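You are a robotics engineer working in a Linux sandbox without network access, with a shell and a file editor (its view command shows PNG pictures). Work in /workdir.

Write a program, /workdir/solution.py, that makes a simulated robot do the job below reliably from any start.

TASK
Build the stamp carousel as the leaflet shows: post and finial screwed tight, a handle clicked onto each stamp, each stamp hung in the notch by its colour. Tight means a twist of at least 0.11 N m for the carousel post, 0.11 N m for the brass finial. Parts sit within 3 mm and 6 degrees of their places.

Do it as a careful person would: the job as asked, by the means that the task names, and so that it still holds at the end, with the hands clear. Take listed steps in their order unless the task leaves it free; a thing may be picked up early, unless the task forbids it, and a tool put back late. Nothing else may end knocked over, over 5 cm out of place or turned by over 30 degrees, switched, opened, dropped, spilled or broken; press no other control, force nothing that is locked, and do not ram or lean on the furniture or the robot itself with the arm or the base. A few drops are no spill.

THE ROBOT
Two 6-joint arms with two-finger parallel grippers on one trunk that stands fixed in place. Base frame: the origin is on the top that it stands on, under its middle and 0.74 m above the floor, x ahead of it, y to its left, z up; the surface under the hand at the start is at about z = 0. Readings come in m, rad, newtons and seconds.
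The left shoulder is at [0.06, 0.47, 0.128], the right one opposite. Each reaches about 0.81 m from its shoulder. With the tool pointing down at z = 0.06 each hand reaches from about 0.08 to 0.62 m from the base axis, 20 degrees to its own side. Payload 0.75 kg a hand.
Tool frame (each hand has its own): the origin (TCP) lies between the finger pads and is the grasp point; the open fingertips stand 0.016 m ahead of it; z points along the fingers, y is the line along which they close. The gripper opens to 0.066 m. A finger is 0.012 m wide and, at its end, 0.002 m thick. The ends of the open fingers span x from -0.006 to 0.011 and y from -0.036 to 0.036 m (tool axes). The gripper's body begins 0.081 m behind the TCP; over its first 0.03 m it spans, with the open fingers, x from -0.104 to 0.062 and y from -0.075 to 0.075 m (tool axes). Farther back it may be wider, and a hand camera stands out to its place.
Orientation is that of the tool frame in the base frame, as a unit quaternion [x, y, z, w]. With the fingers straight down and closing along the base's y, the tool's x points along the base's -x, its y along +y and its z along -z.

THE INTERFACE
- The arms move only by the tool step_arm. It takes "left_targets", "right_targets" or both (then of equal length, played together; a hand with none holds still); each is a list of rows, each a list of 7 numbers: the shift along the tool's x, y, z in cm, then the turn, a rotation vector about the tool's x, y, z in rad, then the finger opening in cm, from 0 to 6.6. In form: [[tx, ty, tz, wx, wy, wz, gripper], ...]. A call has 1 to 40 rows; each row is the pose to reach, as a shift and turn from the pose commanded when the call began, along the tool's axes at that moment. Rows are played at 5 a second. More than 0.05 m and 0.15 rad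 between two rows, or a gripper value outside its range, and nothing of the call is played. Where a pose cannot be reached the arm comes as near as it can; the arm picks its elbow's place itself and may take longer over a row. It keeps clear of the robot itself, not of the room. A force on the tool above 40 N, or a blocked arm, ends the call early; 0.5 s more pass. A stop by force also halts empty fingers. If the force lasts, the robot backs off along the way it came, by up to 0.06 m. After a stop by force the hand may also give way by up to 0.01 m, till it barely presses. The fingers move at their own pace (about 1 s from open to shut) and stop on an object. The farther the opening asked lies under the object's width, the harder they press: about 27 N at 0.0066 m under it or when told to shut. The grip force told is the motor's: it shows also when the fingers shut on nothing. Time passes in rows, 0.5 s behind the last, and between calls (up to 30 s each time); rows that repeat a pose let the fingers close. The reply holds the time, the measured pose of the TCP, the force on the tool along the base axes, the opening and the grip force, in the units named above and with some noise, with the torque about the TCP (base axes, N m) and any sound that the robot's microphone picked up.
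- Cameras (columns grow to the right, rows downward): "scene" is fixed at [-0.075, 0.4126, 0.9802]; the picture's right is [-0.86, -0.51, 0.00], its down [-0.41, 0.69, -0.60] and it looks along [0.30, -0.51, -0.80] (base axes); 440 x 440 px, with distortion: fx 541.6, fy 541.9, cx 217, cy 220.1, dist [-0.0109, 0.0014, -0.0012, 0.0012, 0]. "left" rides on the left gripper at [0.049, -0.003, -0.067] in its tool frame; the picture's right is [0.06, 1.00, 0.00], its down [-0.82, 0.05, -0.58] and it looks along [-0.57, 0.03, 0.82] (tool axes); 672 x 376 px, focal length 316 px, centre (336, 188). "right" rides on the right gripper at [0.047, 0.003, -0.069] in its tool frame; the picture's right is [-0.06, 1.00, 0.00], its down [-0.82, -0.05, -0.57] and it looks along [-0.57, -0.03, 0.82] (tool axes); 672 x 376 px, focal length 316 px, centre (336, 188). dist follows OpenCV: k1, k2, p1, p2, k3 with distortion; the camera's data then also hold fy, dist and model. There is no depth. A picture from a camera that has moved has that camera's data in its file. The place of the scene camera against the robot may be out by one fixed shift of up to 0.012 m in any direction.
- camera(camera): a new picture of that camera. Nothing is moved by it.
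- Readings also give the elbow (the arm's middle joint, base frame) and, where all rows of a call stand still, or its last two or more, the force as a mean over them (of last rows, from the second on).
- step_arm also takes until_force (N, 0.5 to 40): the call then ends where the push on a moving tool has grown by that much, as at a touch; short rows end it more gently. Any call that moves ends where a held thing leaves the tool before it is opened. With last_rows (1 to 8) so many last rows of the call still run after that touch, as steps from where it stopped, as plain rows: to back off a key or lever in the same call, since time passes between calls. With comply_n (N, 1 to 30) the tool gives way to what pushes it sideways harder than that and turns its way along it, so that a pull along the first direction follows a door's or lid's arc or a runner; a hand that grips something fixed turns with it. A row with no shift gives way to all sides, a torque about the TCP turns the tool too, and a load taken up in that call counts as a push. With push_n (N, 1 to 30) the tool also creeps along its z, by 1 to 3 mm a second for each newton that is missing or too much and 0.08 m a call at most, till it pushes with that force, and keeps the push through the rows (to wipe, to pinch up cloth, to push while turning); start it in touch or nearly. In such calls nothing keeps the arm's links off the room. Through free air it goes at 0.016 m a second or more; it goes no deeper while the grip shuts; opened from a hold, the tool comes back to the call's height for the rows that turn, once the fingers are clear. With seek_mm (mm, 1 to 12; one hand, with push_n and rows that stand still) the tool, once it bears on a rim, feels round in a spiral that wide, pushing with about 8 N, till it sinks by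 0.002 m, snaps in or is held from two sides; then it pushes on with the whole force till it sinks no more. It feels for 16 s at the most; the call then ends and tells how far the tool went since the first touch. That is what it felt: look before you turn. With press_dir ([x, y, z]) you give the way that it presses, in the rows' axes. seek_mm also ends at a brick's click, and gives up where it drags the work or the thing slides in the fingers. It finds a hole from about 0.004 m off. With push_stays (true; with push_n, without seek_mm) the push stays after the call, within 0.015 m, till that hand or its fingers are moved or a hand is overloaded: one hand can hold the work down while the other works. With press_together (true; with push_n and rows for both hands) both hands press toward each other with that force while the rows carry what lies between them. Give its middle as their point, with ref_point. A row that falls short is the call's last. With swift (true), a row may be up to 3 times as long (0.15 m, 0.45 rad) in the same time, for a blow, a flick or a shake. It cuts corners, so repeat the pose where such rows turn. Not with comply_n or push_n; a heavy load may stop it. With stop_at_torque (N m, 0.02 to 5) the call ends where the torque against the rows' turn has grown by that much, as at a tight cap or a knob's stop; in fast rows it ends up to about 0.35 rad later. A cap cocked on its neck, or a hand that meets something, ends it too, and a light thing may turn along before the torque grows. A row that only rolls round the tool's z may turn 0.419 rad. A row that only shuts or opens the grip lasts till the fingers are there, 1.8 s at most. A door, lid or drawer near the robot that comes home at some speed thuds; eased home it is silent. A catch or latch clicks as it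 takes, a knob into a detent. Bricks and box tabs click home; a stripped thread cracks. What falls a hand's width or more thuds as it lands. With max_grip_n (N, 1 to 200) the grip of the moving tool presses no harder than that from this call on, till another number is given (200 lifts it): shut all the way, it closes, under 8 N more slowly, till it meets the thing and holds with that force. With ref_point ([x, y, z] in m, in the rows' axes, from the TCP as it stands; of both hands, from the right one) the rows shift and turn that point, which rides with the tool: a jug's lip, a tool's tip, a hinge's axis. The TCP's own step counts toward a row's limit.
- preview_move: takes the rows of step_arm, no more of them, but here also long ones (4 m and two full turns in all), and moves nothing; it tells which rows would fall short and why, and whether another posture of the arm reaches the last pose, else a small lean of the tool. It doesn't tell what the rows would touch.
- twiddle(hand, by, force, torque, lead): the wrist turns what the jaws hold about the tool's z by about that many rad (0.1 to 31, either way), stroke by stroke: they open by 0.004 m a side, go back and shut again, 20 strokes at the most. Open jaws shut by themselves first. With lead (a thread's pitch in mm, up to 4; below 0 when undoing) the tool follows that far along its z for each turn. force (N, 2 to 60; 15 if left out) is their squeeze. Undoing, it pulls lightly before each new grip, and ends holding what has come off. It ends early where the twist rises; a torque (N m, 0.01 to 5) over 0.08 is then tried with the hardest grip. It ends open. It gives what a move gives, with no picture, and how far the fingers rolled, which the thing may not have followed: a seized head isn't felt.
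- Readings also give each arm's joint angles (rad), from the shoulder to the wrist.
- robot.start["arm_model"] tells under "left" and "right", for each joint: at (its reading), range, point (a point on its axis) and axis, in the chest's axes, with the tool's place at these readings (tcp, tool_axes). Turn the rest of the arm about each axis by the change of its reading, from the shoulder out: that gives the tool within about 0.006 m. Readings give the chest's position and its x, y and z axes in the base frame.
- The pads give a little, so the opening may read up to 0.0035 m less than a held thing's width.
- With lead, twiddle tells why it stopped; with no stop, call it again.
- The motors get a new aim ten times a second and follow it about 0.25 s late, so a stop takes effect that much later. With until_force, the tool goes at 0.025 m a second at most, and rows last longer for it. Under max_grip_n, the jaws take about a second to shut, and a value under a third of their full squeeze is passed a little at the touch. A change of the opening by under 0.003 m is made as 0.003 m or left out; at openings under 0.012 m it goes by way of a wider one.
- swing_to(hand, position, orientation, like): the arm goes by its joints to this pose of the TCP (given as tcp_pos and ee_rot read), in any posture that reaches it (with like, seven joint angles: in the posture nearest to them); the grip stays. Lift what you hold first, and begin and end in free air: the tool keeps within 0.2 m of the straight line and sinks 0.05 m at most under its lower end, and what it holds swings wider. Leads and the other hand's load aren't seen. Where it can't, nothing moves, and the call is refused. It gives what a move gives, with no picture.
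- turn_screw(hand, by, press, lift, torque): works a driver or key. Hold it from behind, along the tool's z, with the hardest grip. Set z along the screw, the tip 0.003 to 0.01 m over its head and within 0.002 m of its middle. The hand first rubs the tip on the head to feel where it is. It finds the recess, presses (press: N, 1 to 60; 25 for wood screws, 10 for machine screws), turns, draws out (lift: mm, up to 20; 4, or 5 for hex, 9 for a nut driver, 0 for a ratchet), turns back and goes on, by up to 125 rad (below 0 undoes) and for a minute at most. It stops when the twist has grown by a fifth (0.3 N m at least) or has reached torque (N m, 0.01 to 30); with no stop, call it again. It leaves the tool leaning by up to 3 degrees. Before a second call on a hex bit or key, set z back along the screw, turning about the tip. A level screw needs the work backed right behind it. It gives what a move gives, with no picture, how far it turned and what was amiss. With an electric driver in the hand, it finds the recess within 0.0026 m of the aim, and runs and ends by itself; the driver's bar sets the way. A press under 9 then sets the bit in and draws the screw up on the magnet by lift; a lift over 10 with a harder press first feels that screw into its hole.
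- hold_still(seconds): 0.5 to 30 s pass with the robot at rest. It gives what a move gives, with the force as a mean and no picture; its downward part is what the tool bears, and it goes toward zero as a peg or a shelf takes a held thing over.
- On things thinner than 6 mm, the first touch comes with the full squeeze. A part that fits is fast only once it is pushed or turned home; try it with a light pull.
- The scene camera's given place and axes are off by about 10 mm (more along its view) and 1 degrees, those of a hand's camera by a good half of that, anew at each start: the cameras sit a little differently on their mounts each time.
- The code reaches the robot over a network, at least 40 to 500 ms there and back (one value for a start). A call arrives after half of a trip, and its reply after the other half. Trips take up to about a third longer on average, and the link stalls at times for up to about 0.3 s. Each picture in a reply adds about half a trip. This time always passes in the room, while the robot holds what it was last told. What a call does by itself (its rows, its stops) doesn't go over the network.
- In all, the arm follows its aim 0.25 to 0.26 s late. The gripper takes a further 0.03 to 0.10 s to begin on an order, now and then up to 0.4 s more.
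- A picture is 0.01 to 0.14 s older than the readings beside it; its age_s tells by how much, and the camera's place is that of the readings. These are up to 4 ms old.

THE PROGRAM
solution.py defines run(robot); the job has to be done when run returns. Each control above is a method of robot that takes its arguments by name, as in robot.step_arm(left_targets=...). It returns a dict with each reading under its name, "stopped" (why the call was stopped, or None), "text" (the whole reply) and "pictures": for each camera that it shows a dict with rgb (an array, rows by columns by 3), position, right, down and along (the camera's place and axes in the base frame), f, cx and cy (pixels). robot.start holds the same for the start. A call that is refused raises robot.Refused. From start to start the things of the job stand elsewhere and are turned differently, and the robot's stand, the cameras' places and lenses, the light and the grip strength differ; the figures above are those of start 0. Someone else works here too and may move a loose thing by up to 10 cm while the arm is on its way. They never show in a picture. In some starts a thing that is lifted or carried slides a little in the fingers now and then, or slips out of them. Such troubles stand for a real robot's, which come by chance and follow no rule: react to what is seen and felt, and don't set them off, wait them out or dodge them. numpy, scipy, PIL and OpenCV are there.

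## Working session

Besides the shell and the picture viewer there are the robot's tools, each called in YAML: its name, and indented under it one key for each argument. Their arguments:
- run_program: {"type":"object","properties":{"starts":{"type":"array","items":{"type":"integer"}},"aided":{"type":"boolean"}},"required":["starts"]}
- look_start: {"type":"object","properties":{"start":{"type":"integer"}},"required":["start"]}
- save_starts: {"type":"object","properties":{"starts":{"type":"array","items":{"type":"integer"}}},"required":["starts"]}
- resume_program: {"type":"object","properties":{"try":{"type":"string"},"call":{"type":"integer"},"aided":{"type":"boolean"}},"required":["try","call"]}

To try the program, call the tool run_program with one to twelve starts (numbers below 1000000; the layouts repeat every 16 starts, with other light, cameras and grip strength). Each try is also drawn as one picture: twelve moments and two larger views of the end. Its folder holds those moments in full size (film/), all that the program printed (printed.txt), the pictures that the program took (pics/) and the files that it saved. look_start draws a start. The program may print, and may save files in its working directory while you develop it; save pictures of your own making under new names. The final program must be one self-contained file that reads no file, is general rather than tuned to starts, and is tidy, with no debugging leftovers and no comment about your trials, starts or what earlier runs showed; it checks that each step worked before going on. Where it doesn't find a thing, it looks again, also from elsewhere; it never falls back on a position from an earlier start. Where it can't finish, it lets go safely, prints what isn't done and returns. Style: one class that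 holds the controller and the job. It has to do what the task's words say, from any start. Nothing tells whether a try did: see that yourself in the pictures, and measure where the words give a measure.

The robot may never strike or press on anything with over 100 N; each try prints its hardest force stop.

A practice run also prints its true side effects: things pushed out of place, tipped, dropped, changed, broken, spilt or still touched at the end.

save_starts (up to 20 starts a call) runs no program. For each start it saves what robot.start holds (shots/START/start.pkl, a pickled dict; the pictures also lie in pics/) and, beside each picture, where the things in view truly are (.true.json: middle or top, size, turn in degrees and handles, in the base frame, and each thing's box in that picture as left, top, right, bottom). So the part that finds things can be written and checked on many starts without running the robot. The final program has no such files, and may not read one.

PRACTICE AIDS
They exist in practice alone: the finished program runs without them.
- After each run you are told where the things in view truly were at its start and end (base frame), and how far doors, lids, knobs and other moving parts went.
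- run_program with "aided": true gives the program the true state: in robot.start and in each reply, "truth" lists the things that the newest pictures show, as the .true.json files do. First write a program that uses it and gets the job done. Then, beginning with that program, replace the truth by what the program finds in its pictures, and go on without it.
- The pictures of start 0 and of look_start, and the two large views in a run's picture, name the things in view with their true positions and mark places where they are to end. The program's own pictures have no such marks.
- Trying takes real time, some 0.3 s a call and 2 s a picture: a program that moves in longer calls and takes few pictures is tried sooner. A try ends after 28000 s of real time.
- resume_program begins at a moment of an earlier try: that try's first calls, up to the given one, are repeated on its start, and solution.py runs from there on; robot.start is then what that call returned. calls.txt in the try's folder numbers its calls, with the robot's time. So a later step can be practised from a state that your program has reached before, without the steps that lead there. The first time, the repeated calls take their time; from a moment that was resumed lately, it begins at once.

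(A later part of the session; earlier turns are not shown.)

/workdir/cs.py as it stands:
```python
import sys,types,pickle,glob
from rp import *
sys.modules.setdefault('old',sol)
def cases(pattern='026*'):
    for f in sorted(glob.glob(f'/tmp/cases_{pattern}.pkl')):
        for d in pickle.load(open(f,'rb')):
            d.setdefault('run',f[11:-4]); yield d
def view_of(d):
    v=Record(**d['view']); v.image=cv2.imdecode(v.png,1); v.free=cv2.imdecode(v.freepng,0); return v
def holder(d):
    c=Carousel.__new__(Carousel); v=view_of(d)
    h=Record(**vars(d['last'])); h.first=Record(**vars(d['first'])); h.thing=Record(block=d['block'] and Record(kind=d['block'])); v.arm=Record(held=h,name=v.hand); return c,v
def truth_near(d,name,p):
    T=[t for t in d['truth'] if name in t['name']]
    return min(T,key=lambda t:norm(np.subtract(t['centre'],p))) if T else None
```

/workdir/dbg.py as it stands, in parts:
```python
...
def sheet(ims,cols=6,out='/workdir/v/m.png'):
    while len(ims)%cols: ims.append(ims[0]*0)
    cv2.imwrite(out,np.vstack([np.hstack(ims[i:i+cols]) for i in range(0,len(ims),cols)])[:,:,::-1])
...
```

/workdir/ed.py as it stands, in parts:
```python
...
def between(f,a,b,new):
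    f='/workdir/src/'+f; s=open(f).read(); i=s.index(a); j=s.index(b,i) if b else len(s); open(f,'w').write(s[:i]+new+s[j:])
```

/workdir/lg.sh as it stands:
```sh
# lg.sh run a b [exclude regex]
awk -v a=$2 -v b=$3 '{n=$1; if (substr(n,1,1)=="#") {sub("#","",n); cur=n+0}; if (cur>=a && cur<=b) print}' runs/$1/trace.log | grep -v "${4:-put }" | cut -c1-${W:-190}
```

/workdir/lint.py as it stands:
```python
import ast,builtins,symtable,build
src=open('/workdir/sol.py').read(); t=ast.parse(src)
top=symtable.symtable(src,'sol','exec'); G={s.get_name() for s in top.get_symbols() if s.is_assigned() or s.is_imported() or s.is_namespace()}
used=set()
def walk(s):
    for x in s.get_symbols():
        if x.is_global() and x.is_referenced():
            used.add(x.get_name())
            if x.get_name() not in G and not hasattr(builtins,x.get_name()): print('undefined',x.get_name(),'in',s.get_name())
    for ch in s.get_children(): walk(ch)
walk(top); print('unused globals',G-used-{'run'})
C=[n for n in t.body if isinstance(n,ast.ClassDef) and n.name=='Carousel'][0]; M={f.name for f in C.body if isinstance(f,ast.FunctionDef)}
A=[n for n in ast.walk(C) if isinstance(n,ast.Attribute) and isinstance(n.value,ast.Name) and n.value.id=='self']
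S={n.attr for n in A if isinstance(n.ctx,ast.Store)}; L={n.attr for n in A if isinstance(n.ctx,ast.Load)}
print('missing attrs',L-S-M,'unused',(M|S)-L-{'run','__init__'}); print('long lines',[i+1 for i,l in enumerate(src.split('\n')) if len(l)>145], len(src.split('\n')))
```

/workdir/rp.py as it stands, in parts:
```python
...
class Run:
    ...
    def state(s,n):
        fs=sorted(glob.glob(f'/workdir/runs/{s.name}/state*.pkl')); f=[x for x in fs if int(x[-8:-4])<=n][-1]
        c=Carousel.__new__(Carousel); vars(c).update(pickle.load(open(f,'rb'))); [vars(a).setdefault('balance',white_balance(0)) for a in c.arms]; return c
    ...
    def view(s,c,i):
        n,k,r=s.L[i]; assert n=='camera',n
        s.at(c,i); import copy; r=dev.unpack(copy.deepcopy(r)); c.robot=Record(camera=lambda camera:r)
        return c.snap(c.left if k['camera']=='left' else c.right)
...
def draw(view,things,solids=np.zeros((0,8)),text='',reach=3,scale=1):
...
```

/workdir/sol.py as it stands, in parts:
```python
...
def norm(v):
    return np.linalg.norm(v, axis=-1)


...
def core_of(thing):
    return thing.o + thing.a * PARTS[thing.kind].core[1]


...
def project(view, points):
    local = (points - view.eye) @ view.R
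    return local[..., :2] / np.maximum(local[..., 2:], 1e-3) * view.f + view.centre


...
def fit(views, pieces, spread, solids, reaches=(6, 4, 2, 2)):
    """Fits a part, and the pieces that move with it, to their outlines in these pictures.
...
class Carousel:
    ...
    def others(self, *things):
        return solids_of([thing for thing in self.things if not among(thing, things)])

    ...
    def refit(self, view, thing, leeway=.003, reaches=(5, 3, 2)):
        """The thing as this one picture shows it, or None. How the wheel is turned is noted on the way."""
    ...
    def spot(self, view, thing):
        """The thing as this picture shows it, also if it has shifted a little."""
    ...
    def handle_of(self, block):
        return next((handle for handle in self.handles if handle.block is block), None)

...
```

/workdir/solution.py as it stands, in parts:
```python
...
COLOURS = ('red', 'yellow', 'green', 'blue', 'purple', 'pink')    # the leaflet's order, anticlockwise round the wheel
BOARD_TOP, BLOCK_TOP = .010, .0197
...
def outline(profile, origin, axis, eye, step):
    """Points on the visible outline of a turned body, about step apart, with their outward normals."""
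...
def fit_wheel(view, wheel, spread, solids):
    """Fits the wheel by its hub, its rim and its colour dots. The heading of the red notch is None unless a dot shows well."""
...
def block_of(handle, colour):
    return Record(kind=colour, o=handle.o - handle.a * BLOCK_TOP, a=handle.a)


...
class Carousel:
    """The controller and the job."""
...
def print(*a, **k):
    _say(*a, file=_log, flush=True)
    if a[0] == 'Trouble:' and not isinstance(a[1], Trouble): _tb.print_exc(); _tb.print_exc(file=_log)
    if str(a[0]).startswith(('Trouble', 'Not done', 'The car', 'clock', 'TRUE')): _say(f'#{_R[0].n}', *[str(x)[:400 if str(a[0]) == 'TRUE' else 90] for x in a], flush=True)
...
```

```bash
cd /workdir && W=180 bash lg.sh 032_start25 0 300 "press\|check_seat\|settle\|forget handle" | cut -c1-170 | head -90
```

```text
#0 t1011 free_hands 
  #2 t1013 place_held R True
    #4 t1019 measure_hold  -> handle[ 295.4 -290.9   17.9] in hand [ 5.   0.   4.2] w23.0 
    #7 t1023 lower R 40.8 -> 0.5
    #10 t1026 release R 40.0 -> handle[ 294.9 -290.6   -1.6]
    #10 t1026 put handle[ 294.9 -290.6    0. ] [ 294.9 -290.6    0. ] [    0.     0.  1000.] -> 
#11 t1026 review 
  #45 t1075 put blue[ 167.2 -230.6    0. ] [ 167.2 -230.6    0.4] [  -0.6    0.9 1000. ] -> 
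  #45 t1075 put handle[ 257.8 -298.7    9.2]a[ 94.4  32.1   7.5] [ 257.8 -298.7    9.4] [ 944.2  320.7   75.4] -> 
#45 t1075 add_stamp blue[ 167.1 -231.    -0. ]
  #45 t1075 make_stamp blue[ 167.1 -231.    -0. ]
    #45 t1075 relocate [handle[402.6 -37.2   9.4]a[ 36.5  92.8   7.9],handle[ 511.2  157.1   10.1]a[ -9.3 -99.4   6.3],handle[ 257.8 -298.7    9.2]a[ 94.4  32.1   7.5]]
      #45 t1075 pick R handle[ 257.8 -298.7    9.2]a[ 94.4  32.1   7.5] lean-59 skew0 price0.0 c0.3 open40
        #47 t1083 spot  handle[ 257.8 -298.9   11. ]a[ 94.5  32.6   3.3] -> handle[ 257.9 -298.9   10.4]a[ 94.5  32.6   3.6]s0.98/1.0
      #51 t1088 place_held R True
        #53 t1095 measure_hold  -> handle[ 248.6 -273.1   19.1] in hand [ 2.  -0.1 10.2] w23.0 
        #56 t1098 lower R 48.1 -> 2.2
        #59 t1102 release R 40.0 -> handle[ 248.8 -274.5    0.3]
        #59 t1102 put handle[ 248.8 -274.5    0. ] [ 248.8 -274.5    0. ] [    0.     0.  1000.] -> 
    #60 t1102 pick R handle[ 248.8 -274.5    0. ] lean0 skew0.0 price0.0 c0.0 open40
      #62 t1105 spot  handle[ 248.6 -274.5    0. ] -> handle[ 248.7 -274.3    0.2]s0.98/1.0
    #67 t1112 insert blue[ 167.1 -231.    -0. ]
      #69 t1114 measure_hold  -> handle[ 167.9 -230.6   43.1] in hand [ 3.5  0.1  8.6] w23.0 
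Trouble: the blue is not where it was
#69 t1114 free_hands 
  #71 t1116 place_held R True
    #73 t1120 measure_hold  -> handle[ 250.4 -275.4   20.3] in hand [ 3.5  0.1  8.5] w23.0 
    #76 t1123 lower R 49.7 -> 2.6
    #79 t1126 release R 40.0 -> handle[ 251.2 -275.5    0.6]
    #79 t1126 put handle[ 251.2 -275.5    0. ] [ 251.2 -275.5    0. ] [    0.     0.  1000.] -> 
#80 t1126 review 
  #114 t1176 forget blue[ 167.1 -231.    -0. ]
  #114 t1176 put blue[ 164.5 -231.    25.9]a[ 48.7  32.7 -81. ] [ 164.5 -231.    25.9] [ 486.7  327.  -810. ] -> 
#114 t1176 add_stamp blue[ 164.5 -231.    25.9]a[ 48.7  32.7 -81. ]
  #114 t1176 make_stamp blue[ 164.5 -231.    25.9]a[ 48.7  32.7 -81. ]
    #114 t1176 relocate [blue[ 164.5 -231.    25.9]a[ 48.7  32.7 -81. ]]
      #114 t1176 pick R blue[ 164.5 -231.    25.9]a[ 48.7  32.7 -81. ] lean135 skew0 price0.0 c-0.1 open50
        #116 t1184 spot  blue[ 164.2 -230.7   24.9]a[ 46.4  31.5 -82.8] -> blue[ 164.1 -230.7   24.5]a[ 46.3  31.5 -82.8]s0.99/1.0
        #119 t1188 forget blue[   -0.    -0. -1000.]a[ 46.4  31.5 -82.8]
      #120 t1189 place_held R False
        #122 t1197 measure_hold  -> blue[ 373.6 -322.4   36.8]a[ 70.8 -70.6  -0.8] in hand [ 2.6 -0.1  9.1] w34.2 
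        #125 t1200 lower R 20.5 -> 0.2
        #128 t1204 release R 50.0 -> blue[ 372.2 -321.6   16.2]a[ 70.9 -70.5  -0.2]
        #128 t1204 put blue[ 372.2 -321.6   18. ]a[ 70.7 -70.7   0. ] [ 372.2 -321.6   18. ] [ 707.1 -707.1    0. ] -> 
    #129 t1204 relocate [blue[ 372.2 -321.6   18. ]a[ 70.7 -70.7   0. ]]
      #129 t1204 pick R blue[ 372.2 -321.6   18. ]a[ 70.7 -70.7   0. ] lean45 skew0 price0.0 c0.2 open50
          #131 t1212 put blue[ 362.8 -328.    16.7]a[ 71.  -70.4   1.7] [ 362.8 -328.    16.7] [ 709.8 -704.2   17.4] -> 
        #131 t1212 spot  blue[ 362.8 -328.    16.7]a[ 71.  -70.4   1.7] -> blue[ 362.8 -328.    16.7]a[ 71.  -70.4   1.7]s0.99/0.8
        #133 t1214 put purple[ 403.  -189.7    0. ] [ 403.  -189.7   -1.4] [    1.2     4.6  1000. ] -> 
        #133 t1214 spot  blue[ 363.6 -328.    17.2]a[ 71.  -70.5  -0.3] -> blue[ 363.6 -328.    17.2]a[ 71.  -70.5  -0.8]s1.00/0.8
        #137 t1218 forget blue[   -0.    -0. -1000.]a[ 71.  -70.5  -0.3]
      #138 t1220 place_held R True
        #140 t1226 measure_hold  -> blue[ 399.9 -276.7   18.6]a[  1.    3.4  99.9] in hand [ 3.6  0.1  8.5] w34.2 
        #142 t1228 lower R 13.3 -> 0.0
        #145 t1232 release R 50.0 -> blue[ 400.4 -275.4   -2. ]
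        #145 t1232 put blue[ 400.4 -275.4    0. ] [ 400.4 -275.4    0. ] [    0.     0.  1000.] -> 
    #146 t1232 pick R handle[ 250.7 -275.5    0. ] lean0 skew0.0 price0.0 c-0.3 open40
      #148 t1236 spot  handle[ 250.7 -275.4    0. ] -> handle[ 250.8 -275.    -0.3]s0.98/1.0
    #153 t1242 insert blue[ 400.5 -275.1   -0. ]
      #155 t1245 measure_hold  -> handle[ 401.8 -277.6   44.8] in hand [ 3.8 -0.   7.8] w23.0 
      #155 t1245 spot  blue[ 400.5 -275.1   -0. ] -> blue[ 400.6 -274.9   -0.5]s0.99/0.6
      #157 t1246 measure_hold  -> handle[ 400.8 -276.3   36.4] in hand [ 3.7  0.   7.9] w23.0 
      #157 t1246 spot  blue[ 400.5 -275.1   -0. ] -> blue[ 400.5 -275.1   -0.6]s1.00/0.6
      #159 t1247 measure_hold  -> handle[ 400.4 -275.7   33.1] in hand [ 3.8  0.   7.9] w23.0 
      #159 t1247 spot  blue[ 400.5 -275.1   -0. ] -> blue[ 400.4 -275.1   -0.6]s0.98/0.6
      #162 t1251 lower R 70.8 -> 0.2
      #163 t1251 measure_hold  -> handle[ 400.7 -275.2   20. ] in hand [ 3.9 -0.1  7.8] w23.0 
    #166 t1254 release R 40.0 -> handle[ 400.7 -275.2   20. ]
    #166 t1254 put handle[ 400.7 -275.2   19.7] [ 400.7 -275.2   19.7] -> 
  #166 t1254 click handle[ 400.7 -275.2   19.7]
    #168 t1255 spot  handle[ 400.8 -275.2   19.7] -> handle[ 400.8 -275.2   20. ]s0.99/1.0
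    #172 t1260 lower R 90.7 -> 0.9
      #175 TEXT heard: snap
  #177 t1266 hang handle[ 400.8 -275.2   19.7]
    #177 t1266 pick R handle[ 400.8 -275.2   19.7] lean0 skew0.0 price0.0 c-0.4 open40
      #179 t1267 spot  handle[ 400.8 -275.2   19.7] -> handle[ 400.6 -275.    19.7]s0.98/1.6
      #185 t1273 measure_hold  -> handle[ 401.2 -275.    44.7] in hand [ 2.2  0.   9.3] w23.4 
    #186 t1278 slide_in handle[   -0.    -0. -1000.]
      #187 t1278 measure_hold  -> handle[ 214.3 -165.5   73.7] in hand [ 2.2  0.   9.3] w23.4 
      #187 t1278 spot  wheel[ 298.5 -111.4   96. ] -> wheel[ 298.7 -110.5   96.4]s0.83/1.6
      #189 t1280 measure_hold  -> handle[ 223.6 -157.5   74.5] in hand [ 2.2  0.1  9.4] w23.4 
      #189 t1280 spot  wheel[ 298.5 -111.4   96. ] -> wheel[ 299.1 -110.5   96.3]s0.85/1.8
      #191 t1281 measure_hold  -> handle[ 226.6 -154.4   75.2] in hand [ 2.2  0.1  9.2] w23.4 
      #191 t1281 spot  wheel[ 298.5 -111.4   96. ] -> wheel[ 298.9 -110.4   96.7]s0.86/1.8
      #193 t1283 measure_hold  -> handle[ 240.9 -145.8   75.6] in hand [ 2.2  0.2  9.2] w23.4 
      #193 t1283 spot  wheel[ 298.5 -111.4   96. ] -> wheel[ 298.9 -110.2   96.9]s0.89/2.3
      #195 t1284 measure_hold  -> handle[ 249.6 -140.    74.8] in hand [ 2.2  0.2  9.2] w23.4 
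      #195 t1284 spot  wheel[ 298.5 -111.4   96. ] -> wheel[ 298.7 -110.8   96.7]s0.83/2.4
    #199 t1290 lower R 117.2 -> 1.3
    #202 t1294 release R 40.0 -> handle[ 249.2 -139.1   66.1]
```

```bash
cd /workdir && W=260 bash lg.sh 032_start25 202 300 "press\|check_seat\|settle\|forget handle\|measure_hold\|spot  wheel" | head -60
```

```text
    #202 t1294 release R 40.0 -> handle[ 249.2 -139.1   66.1]
    #203 t1294 check_notches  -> yaw 28.2 gre:1[ 0.9  1.2  0. ]s0.97/0.4 yel:1[ 0.9  2.3  0. ]s1.00/0.5 blu:0[ 0.7 -2.3  0. ]a[-1.4 -2.9 99.9]s0.73/0.9 red:1 TRUE gre r58 t-0 z-47 tilt0; blu r58 t-0 z-46 tilt0
  #203 t1294 hang handle[ 247.4 -138.7   66.8]
    #203 t1294 pick R handle[ 247.4 -138.7   66.8] lean0 skew0.0 price0.0 c0.0 open40 5.0
      #205 t1295 spot  handle[ 247.4 -138.7   66.8] -> handle[ 248.5 -138.2   67.1]s0.76/0.9
    #210 t1301 slide_in handle[   -0.    -0. -1000.]
    #213 t1304 lower R 117.0 -> 0.9
    #216 t1307 release R 40.0 -> handle[ 249.7 -138.9   65.7]
    #217 t1307 check_notches  -> yaw 29.4 gre:1[ 0.3  0.7  0. ]s1.00/0.3 yel:1[ 0.7  2.9 -0. ]s1.00/0.4 blu:0[ 0.2 -1.8  0. ]s0.86/1.0 red:1 TRUE gre r57 t-0 z-47 tilt1; blu r57 t0 z-46 tilt1
  #217 t1307 hang handle[ 248.  -139.9   66.8]
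    #217 t1307 pick R handle[ 248.  -139.9   66.8] lean0 skew0.0 price0.0 c0.0 open40 5.0
      #219 t1308 spot  handle[ 248.  -139.9   66.8] -> handle[ 249.4 -139.1   67.3]s0.75/0.9
    #223 t1314 slide_in handle[   -0.    -0. -1000.]
    #226 t1318 lower R 117.3 -> 0.9
    #229 t1321 release R 40.0 -> handle[ 249.1 -140.1   65.7]
    #230 t1321 check_notches  -> yaw 28.7 gre:1[ 0.4  0.7  0. ]s0.97/0.3 yel:1[ 0.4  2.5  0. ]s0.98/0.5 blu:0[-0.4 -1.7  0. ]a[-1.4 -3.  99.9]s0.80/1.0 red:1 TRUE gre r58 t-1 z-47 tilt0; blu r58 t-0 z-46 tilt0
  #230 t1321 hang handle[ 247.6 -139.2   66.8]
    #230 t1321 pick R handle[ 247.6 -139.2   66.8] lean0 skew0.0 price0.0 c0.0 open40 5.0
      #232 t1322 spot  handle[ 247.6 -139.2   66.8] -> handle[ 247.9 -138.2   66.4]s0.95/0.9
    #236 t1328 slide_in handle[   -0.    -0. -1000.]
    #239 t1330 lower R 117.2 -> 1.1
    #242 t1333 release R 40.0 -> handle[ 247.2 -137.1   65.9]a[-3.6 -0.4 99.9]
    #243 t1333 check_notches  -> yaw 24.7 gre:1[ 0.9  1.2  0. ]s0.98/0.4 yel:1[ 0.5  2.3  0. ]s0.98/0.5 blu:0[-1.6 -3.5  0. ]a[-1.9 -3.2 99.9]s0.77/1.0 red:1 TRUE gre r58 t-1 z-47 tilt1; blu r60 t-0 z-46 tilt1
Trouble: the blue stamp is not hung yet
#243 t1333 free_hands 
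#245 t1336 review 
#277 t1379 add_stamp blue[ 245.9 -135.8   47.1]
  #277 t1379 hang handle[ 245.9 -135.8   66.8]
    #277 t1379 pick R handle[ 245.9 -135.8   66.8] lean0 skew0.0 price0.0 c0.3 open40 5.0
      #279 t1387 spot  handle[ 245.9 -135.8   66.8] -> handle[ 244.8 -135.5   66.8]s0.89/1.0
    #283 t1392 slide_in handle[   -0.    -0. -1000.]
    #290 t1400 lower R 117.1 -> 1.1
    #293 t1403 release R 40.0 -> handle[ 247.2 -134.8   65.9]
    #294 t1403 check_notches  -> yaw 19.2 gre:1[ 0.7  1.1 -0. ]s0.89/0.4 yel:1 blu:1[ 0.2  1.1  0. ]s0.84/0.9 red:1[ 0.8  1.6  0. ]s1.00/0.2 TRUE red r58 t-1 z-46 tilt1; yel r59 t-1 z-47 tilt1; gre r57 t0 z-47 tilt1; blu r58 t1 z-46 tilt1
TRUE red r58 t-1 z-46 tilt1; yel r59 t-1 z-47 tilt1; gre r57 t0 z-47 tilt1; blu r58 t1 z-46 tilt1
clock 1403.0 cpu 32 calls 295
```

```bash
cd /workdir && export OMP_NUM_THREADS=1 OPENBLAS_NUM_THREADS=1; cat > h12.py <<'E'
from rp import *
R=Run('032_start25'); ims=[]
for n,s in ((203,203),(217,217),(230,230),(243,243)):
    c=R.state(s); v=R.view(c,n); h=c.handle_of(c.blocks[3]); w=c.spot(v,c.wheel); f=c.refit(v,h,.008,(10,6,3,2))
    T=R.L[n][2]['truth']; tw=[t for t in T if 'wheel' in t['name']][0]; th=min((t for t in T if 'handle' in t['name']),key=lambda t:norm(t['centre']-h.o))
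    print(n,'wheel',w.o*1e3,w.a*100,'map',c.wheel.o*1e3,'handle',core_of(f)*1e3,f.a*100,[(t.kind,round(t.score,2),round(t.shown,2)) for t in f.traces],'rel',(core_of(f)-w.o)*1e3,'true',np.subtract(th['centre'],tw['centre'])*1e3,'want',(h.o-c.wheel.o)*1e3)
    sol=np.r_[c.others(h,h.block)]
    ims.append(draw(v,f.pieces,sol,text=str(n))); ims.append(draw(v,w.pieces,c.others(c.wheel),text=str(n)))
sheet(ims[:4],2)
E
python3 h12.py
```

```text
203 wheel [ 298.5 -110.8   96.6] [  0.6   0.9 100. ] map [ 298.5 -111.4   96. ] handle [ 248.  -141.1  116.1] [-1.3 -3.  99.9] [('handle', np.float64(0.66), np.float64(0.69)), ('blue', np.float64(0.95), np.float64(0.24))] rel [-50.4 -30.3  19.4] true [-51. -27. -14.] want [-51.1 -27.4 -29.2]
217 wheel [ 298.3 -110.7   96.3] [  0.7   1.4 100. ] map [ 298.5 -111.4   96. ] handle [ 248.1 -141.7  116.3] [ -1.5  -2.4 100. ] [('handle', np.float64(0.82), np.float64(0.7)), ('blue', np.float64(0.98), np.float64(0.25))] rel [-50.2 -31.   19.9] true [-50. -28. -14.] want [-50.5 -28.5 -29.2]
230 wheel [ 298.4 -110.5   96.5] [  1.    0.5 100. ] map [ 298.5 -111.4   96. ] handle [ 247.2 -140.7  115. ] [ -1.4  -2.8 100. ] [('handle', np.float64(0.77), np.float64(0.69)), ('blue', np.float64(0.96), np.float64(0.29))] rel [-51.2 -30.2  18.6] true [-51. -27. -14.] want [-50.9 -27.8 -29.2]
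243 wheel [ 298.5 -110.8   96.7] [  0.8   1.2 100. ] map [ 298.5 -111.4   96. ] handle [ 244.4 -138.6  117. ] [ -1.6  -2.7 100. ] [('handle', np.float64(0.71), np.float64(0.69)), ('blue', np.float64(0.92), np.float64(0.29))] rel [-54.1 -27.8  20.3] true [-54. -25. -14.] want [-52.7 -24.2 -29.2]
```

View /workdir/v/m.png

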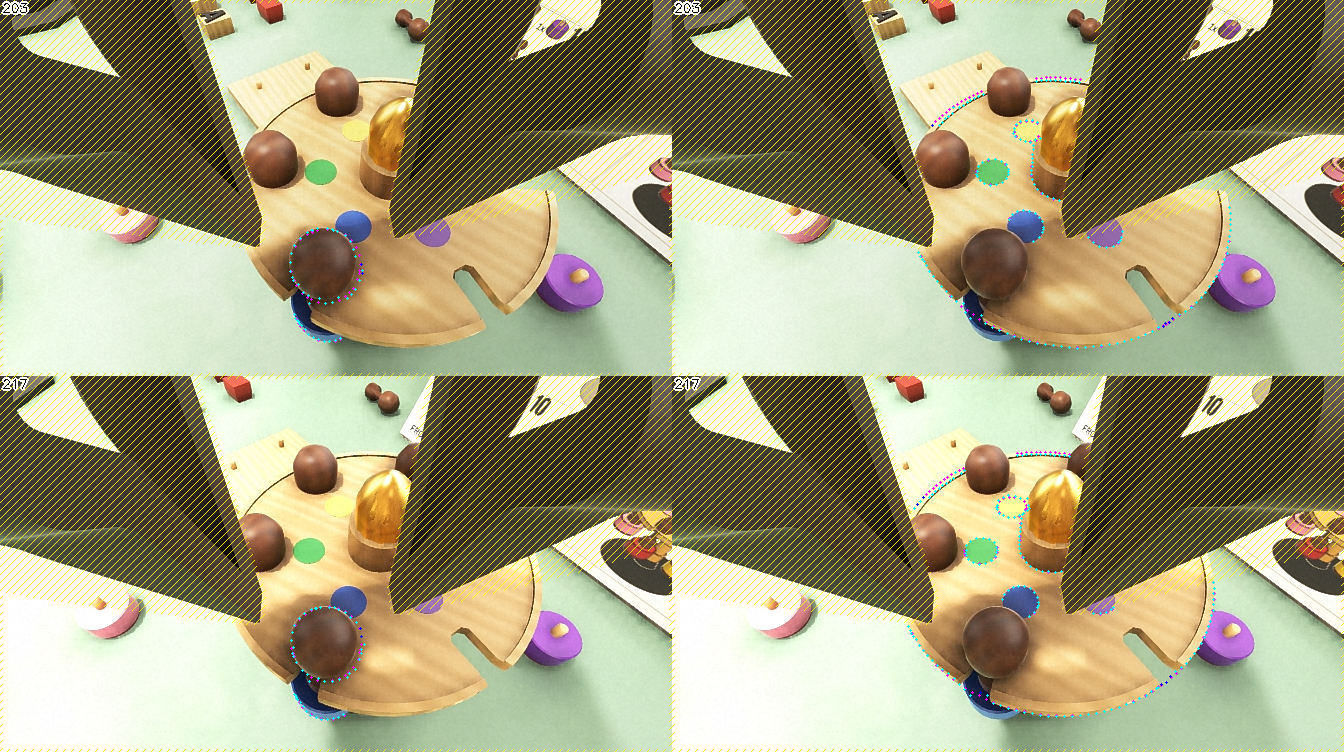

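```bash
cd /workdir && export OMP_NUM_THREADS=1 OPENBLAS_NUM_THREADS=1; cat > h12.py <<'E'
from rp import *
R=Run('032_start25'); ims=[]
for n,s in ((203,203),(243,243)):
    c=R.state(s); v=R.view(c,n); h=c.handle_of(c.blocks[3]); w=c.spot(v,c.wheel); sol=c.others(h,h.block)
    for pieces in ([h],[h,h.block]):
      for reaches in ((10,),(10,6),(10,6,3,2),(5,3,2)):
        f=fit([v],pieces,[.008,.008,.0027,.026,.026,.026],sol,reaches); print(len(pieces),reaches,core_of(f)*1e3,f.a*100,[(t.kind,round(float(t.score),2),len(t.sharp)) for t in f.traces])
    for P in ([h,h.block],f.pieces):
        u=project(v,core_of(h)).round().astype(int); im=draw(v,P,sol,scale=4,reach=10)[::-1,::-1]; ims.append(im[max(0,4*u[1]-380):,4*u[0]-250:4*u[0]+250][:600][::-1,::-1].copy())
sheet([cv2.resize(i,None,fx=.66,fy=.66,interpolation=cv2.INTER_AREA) for i in ims],4)
E
python3 h12.py
```

```text
1 (10,) [ 247.9 -141.   116.1] [ -1.4   2.7 100. ] [('handle', 0.2, 96)]
1 (10, 6) [ 247.9 -141.8  117.8] [ -1.4   2.1 100. ] [('handle', 0.57, 100)]
1 (10, 6, 3, 2) [ 248.  -141.3  116.6] [ -0.2   0.6 100. ] [('handle', 0.62, 104)]
1 (5, 3, 2) [ 248.6 -137.2  109.4] [  0.2  -0.3 100. ] [('handle', 0.97, 76)]
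2 (10,) [ 247.9 -140.9  116.1] [-1.8 -3.  99.9] [('handle', 0.2, 96), ('blue', 0.02, 31)]
2 (10, 6) [ 247.9 -141.6  117.4] [-1.7 -3.5 99.9] [('handle', 0.56, 102), ('blue', 0.95, 27)]
2 (10, 6, 3, 2) [ 248.  -141.1  116.1] [-1.4 -3.  99.9] [('handle', 0.66, 102), ('blue', 0.95, 28)]
2 (5, 3, 2) [ 248.5 -137.3  109.7] [ -0.3   0.8 100. ] [('handle', 0.97, 74), ('blue', 0.94, 26)]
1 (10,) [ 244.2 -138.9  117.4] [ -0.7   1.2 100. ] [('handle', 0.42, 94)]
1 (10, 6) [ 244.  -139.7  118.7] [ -0.4   1.3 100. ] [('handle', 0.59, 100)]
1 (10, 6, 3, 2) [ 244.  -139.7  118.2] [  0.1   1.  100. ] [('handle', 0.7, 102)]
1 (5, 3, 2) [ 245.3 -134.9  109.7] [  0.4  -0.5 100. ] [('handle', 0.95, 78)]
2 (10,) [ 244.2 -138.9  117.5] [-2.  -3.2 99.9] [('handle', 0.42, 94), ('blue', 0.89, 32)]
2 (10, 6) [ 244.  -139.7  118.9] [-2.2 -3.9 99.9] [('handle', 0.56, 106), ('blue', 0.9, 34)]
2 (10, 6, 3, 2) [ 244.3 -138.8  117.4] [-1.7 -2.9 99.9] [('handle', 0.71, 102), ('blue', 0.92, 34)]
2 (5, 3, 2) [ 245.2 -135.1  110.1] [ -0.3   1.  100. ] [('handle', 0.94, 78), ('blue', 0.93, 33)]
```

View /workdir/v/m.png

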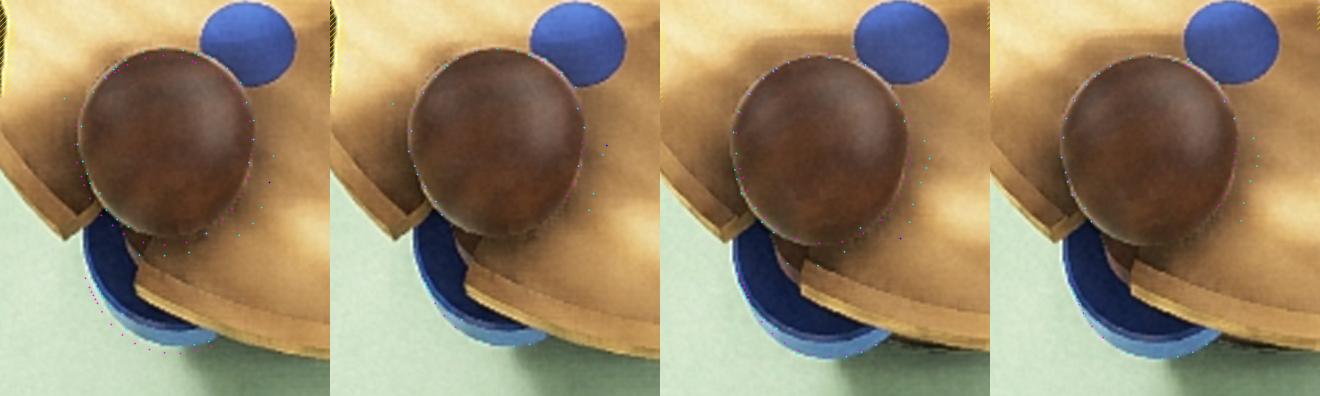

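```bash
cd /workdir && export OMP_NUM_THREADS=1 OPENBLAS_NUM_THREADS=1; cat > /tmp/e.py <<'E'
from ed import *
f='g_see.py'
between(f,"            clicked = thing.block and thing.block.done","        found = fit_wheel(view, thing","""            pieces = [thing, block_of(thing, thing.block.kind)] if thing.block and thing.block.done else [thing]
            found = fit([view], pieces, spread, solids, reaches)
            # A wide search may take the edge of a shadow for the outline.
            narrow = found and found.score < .85 and reaches[0] > 5 and fit([view], pieces, spread, solids, (4, 3, 2))
            return narrow if narrow and narrow.score > found.score + .05 else found
""")
E
PYTHONPATH=. python3 /tmp/e.py; python3 mk.py "c.patience = 10; c.run()"; python3 lint.py; tail -3 solution.py; cat > h13.py <<'E'
from cs import *
import sys
for run in sys.argv[1:]:
    ch=0;N=0;low=[]
    for d in cases(run):
        if d['what']!='spot' or d['thing'].kind=='wheel' or (run=='029_start25' and d['n']>600): continue
        c=Carousel.__new__(Carousel); v=view_of(d); th=Record(**vars(d['thing']),block=None,spot=None,known=True)
        blk=[t for t in d['things'] if t.kind in COLOURS and norm(t.o+t.a*BLOCK_TOP-th.o)<.002] if th.kind=='handle' else []
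        c.parts=[Record(**vars(t),known=True) for t in d['things']]+[th]; c.doubts=[]; c.load=lambda arm:d['held']; v.arm=None
        try: f=c.spot(v,th)
        except Trouble: f=None
        N+=1; o=d['result']
        if bool(f)!=bool(o) or f and (norm(core_of(f)-core_of(o))>.001 or f.score<.7): print(run,d['n'],th.kind,f and (round(f.score,2),round(f.shown,1)),f and o and (core_of(f)-core_of(o))*1e3, bool(o))
    print(N)
E
(python3 h13.py 029_start18 029_start19 029_start20 029_start21 029_start22 029_start23 > /tmp/a.txt 2>&1 & python3 h13.py 029_start24 029_start25 029_start26 029_start27 029_start29 029_start31 > /tmp/b.txt 2>&1; wait); cat /tmp/a.txt /tmp/b.txt | sed 's/np.float64//g'
```

```text
unused globals set()
missing attrs set() unused set()
long lines [] 1980
    print('clock', c.reply['clock'], 'cpu', round(_tm.process_time() - t0), 'calls', c.robot.n)
SCRIPT='c.patience = 10; c.run()'
RESUME=''
63
79
79
66
029_start22 634 purple ((0.67), (0.6)) [ 0. -0.  0.] True
63
72
66
43
73
67
73
68
```

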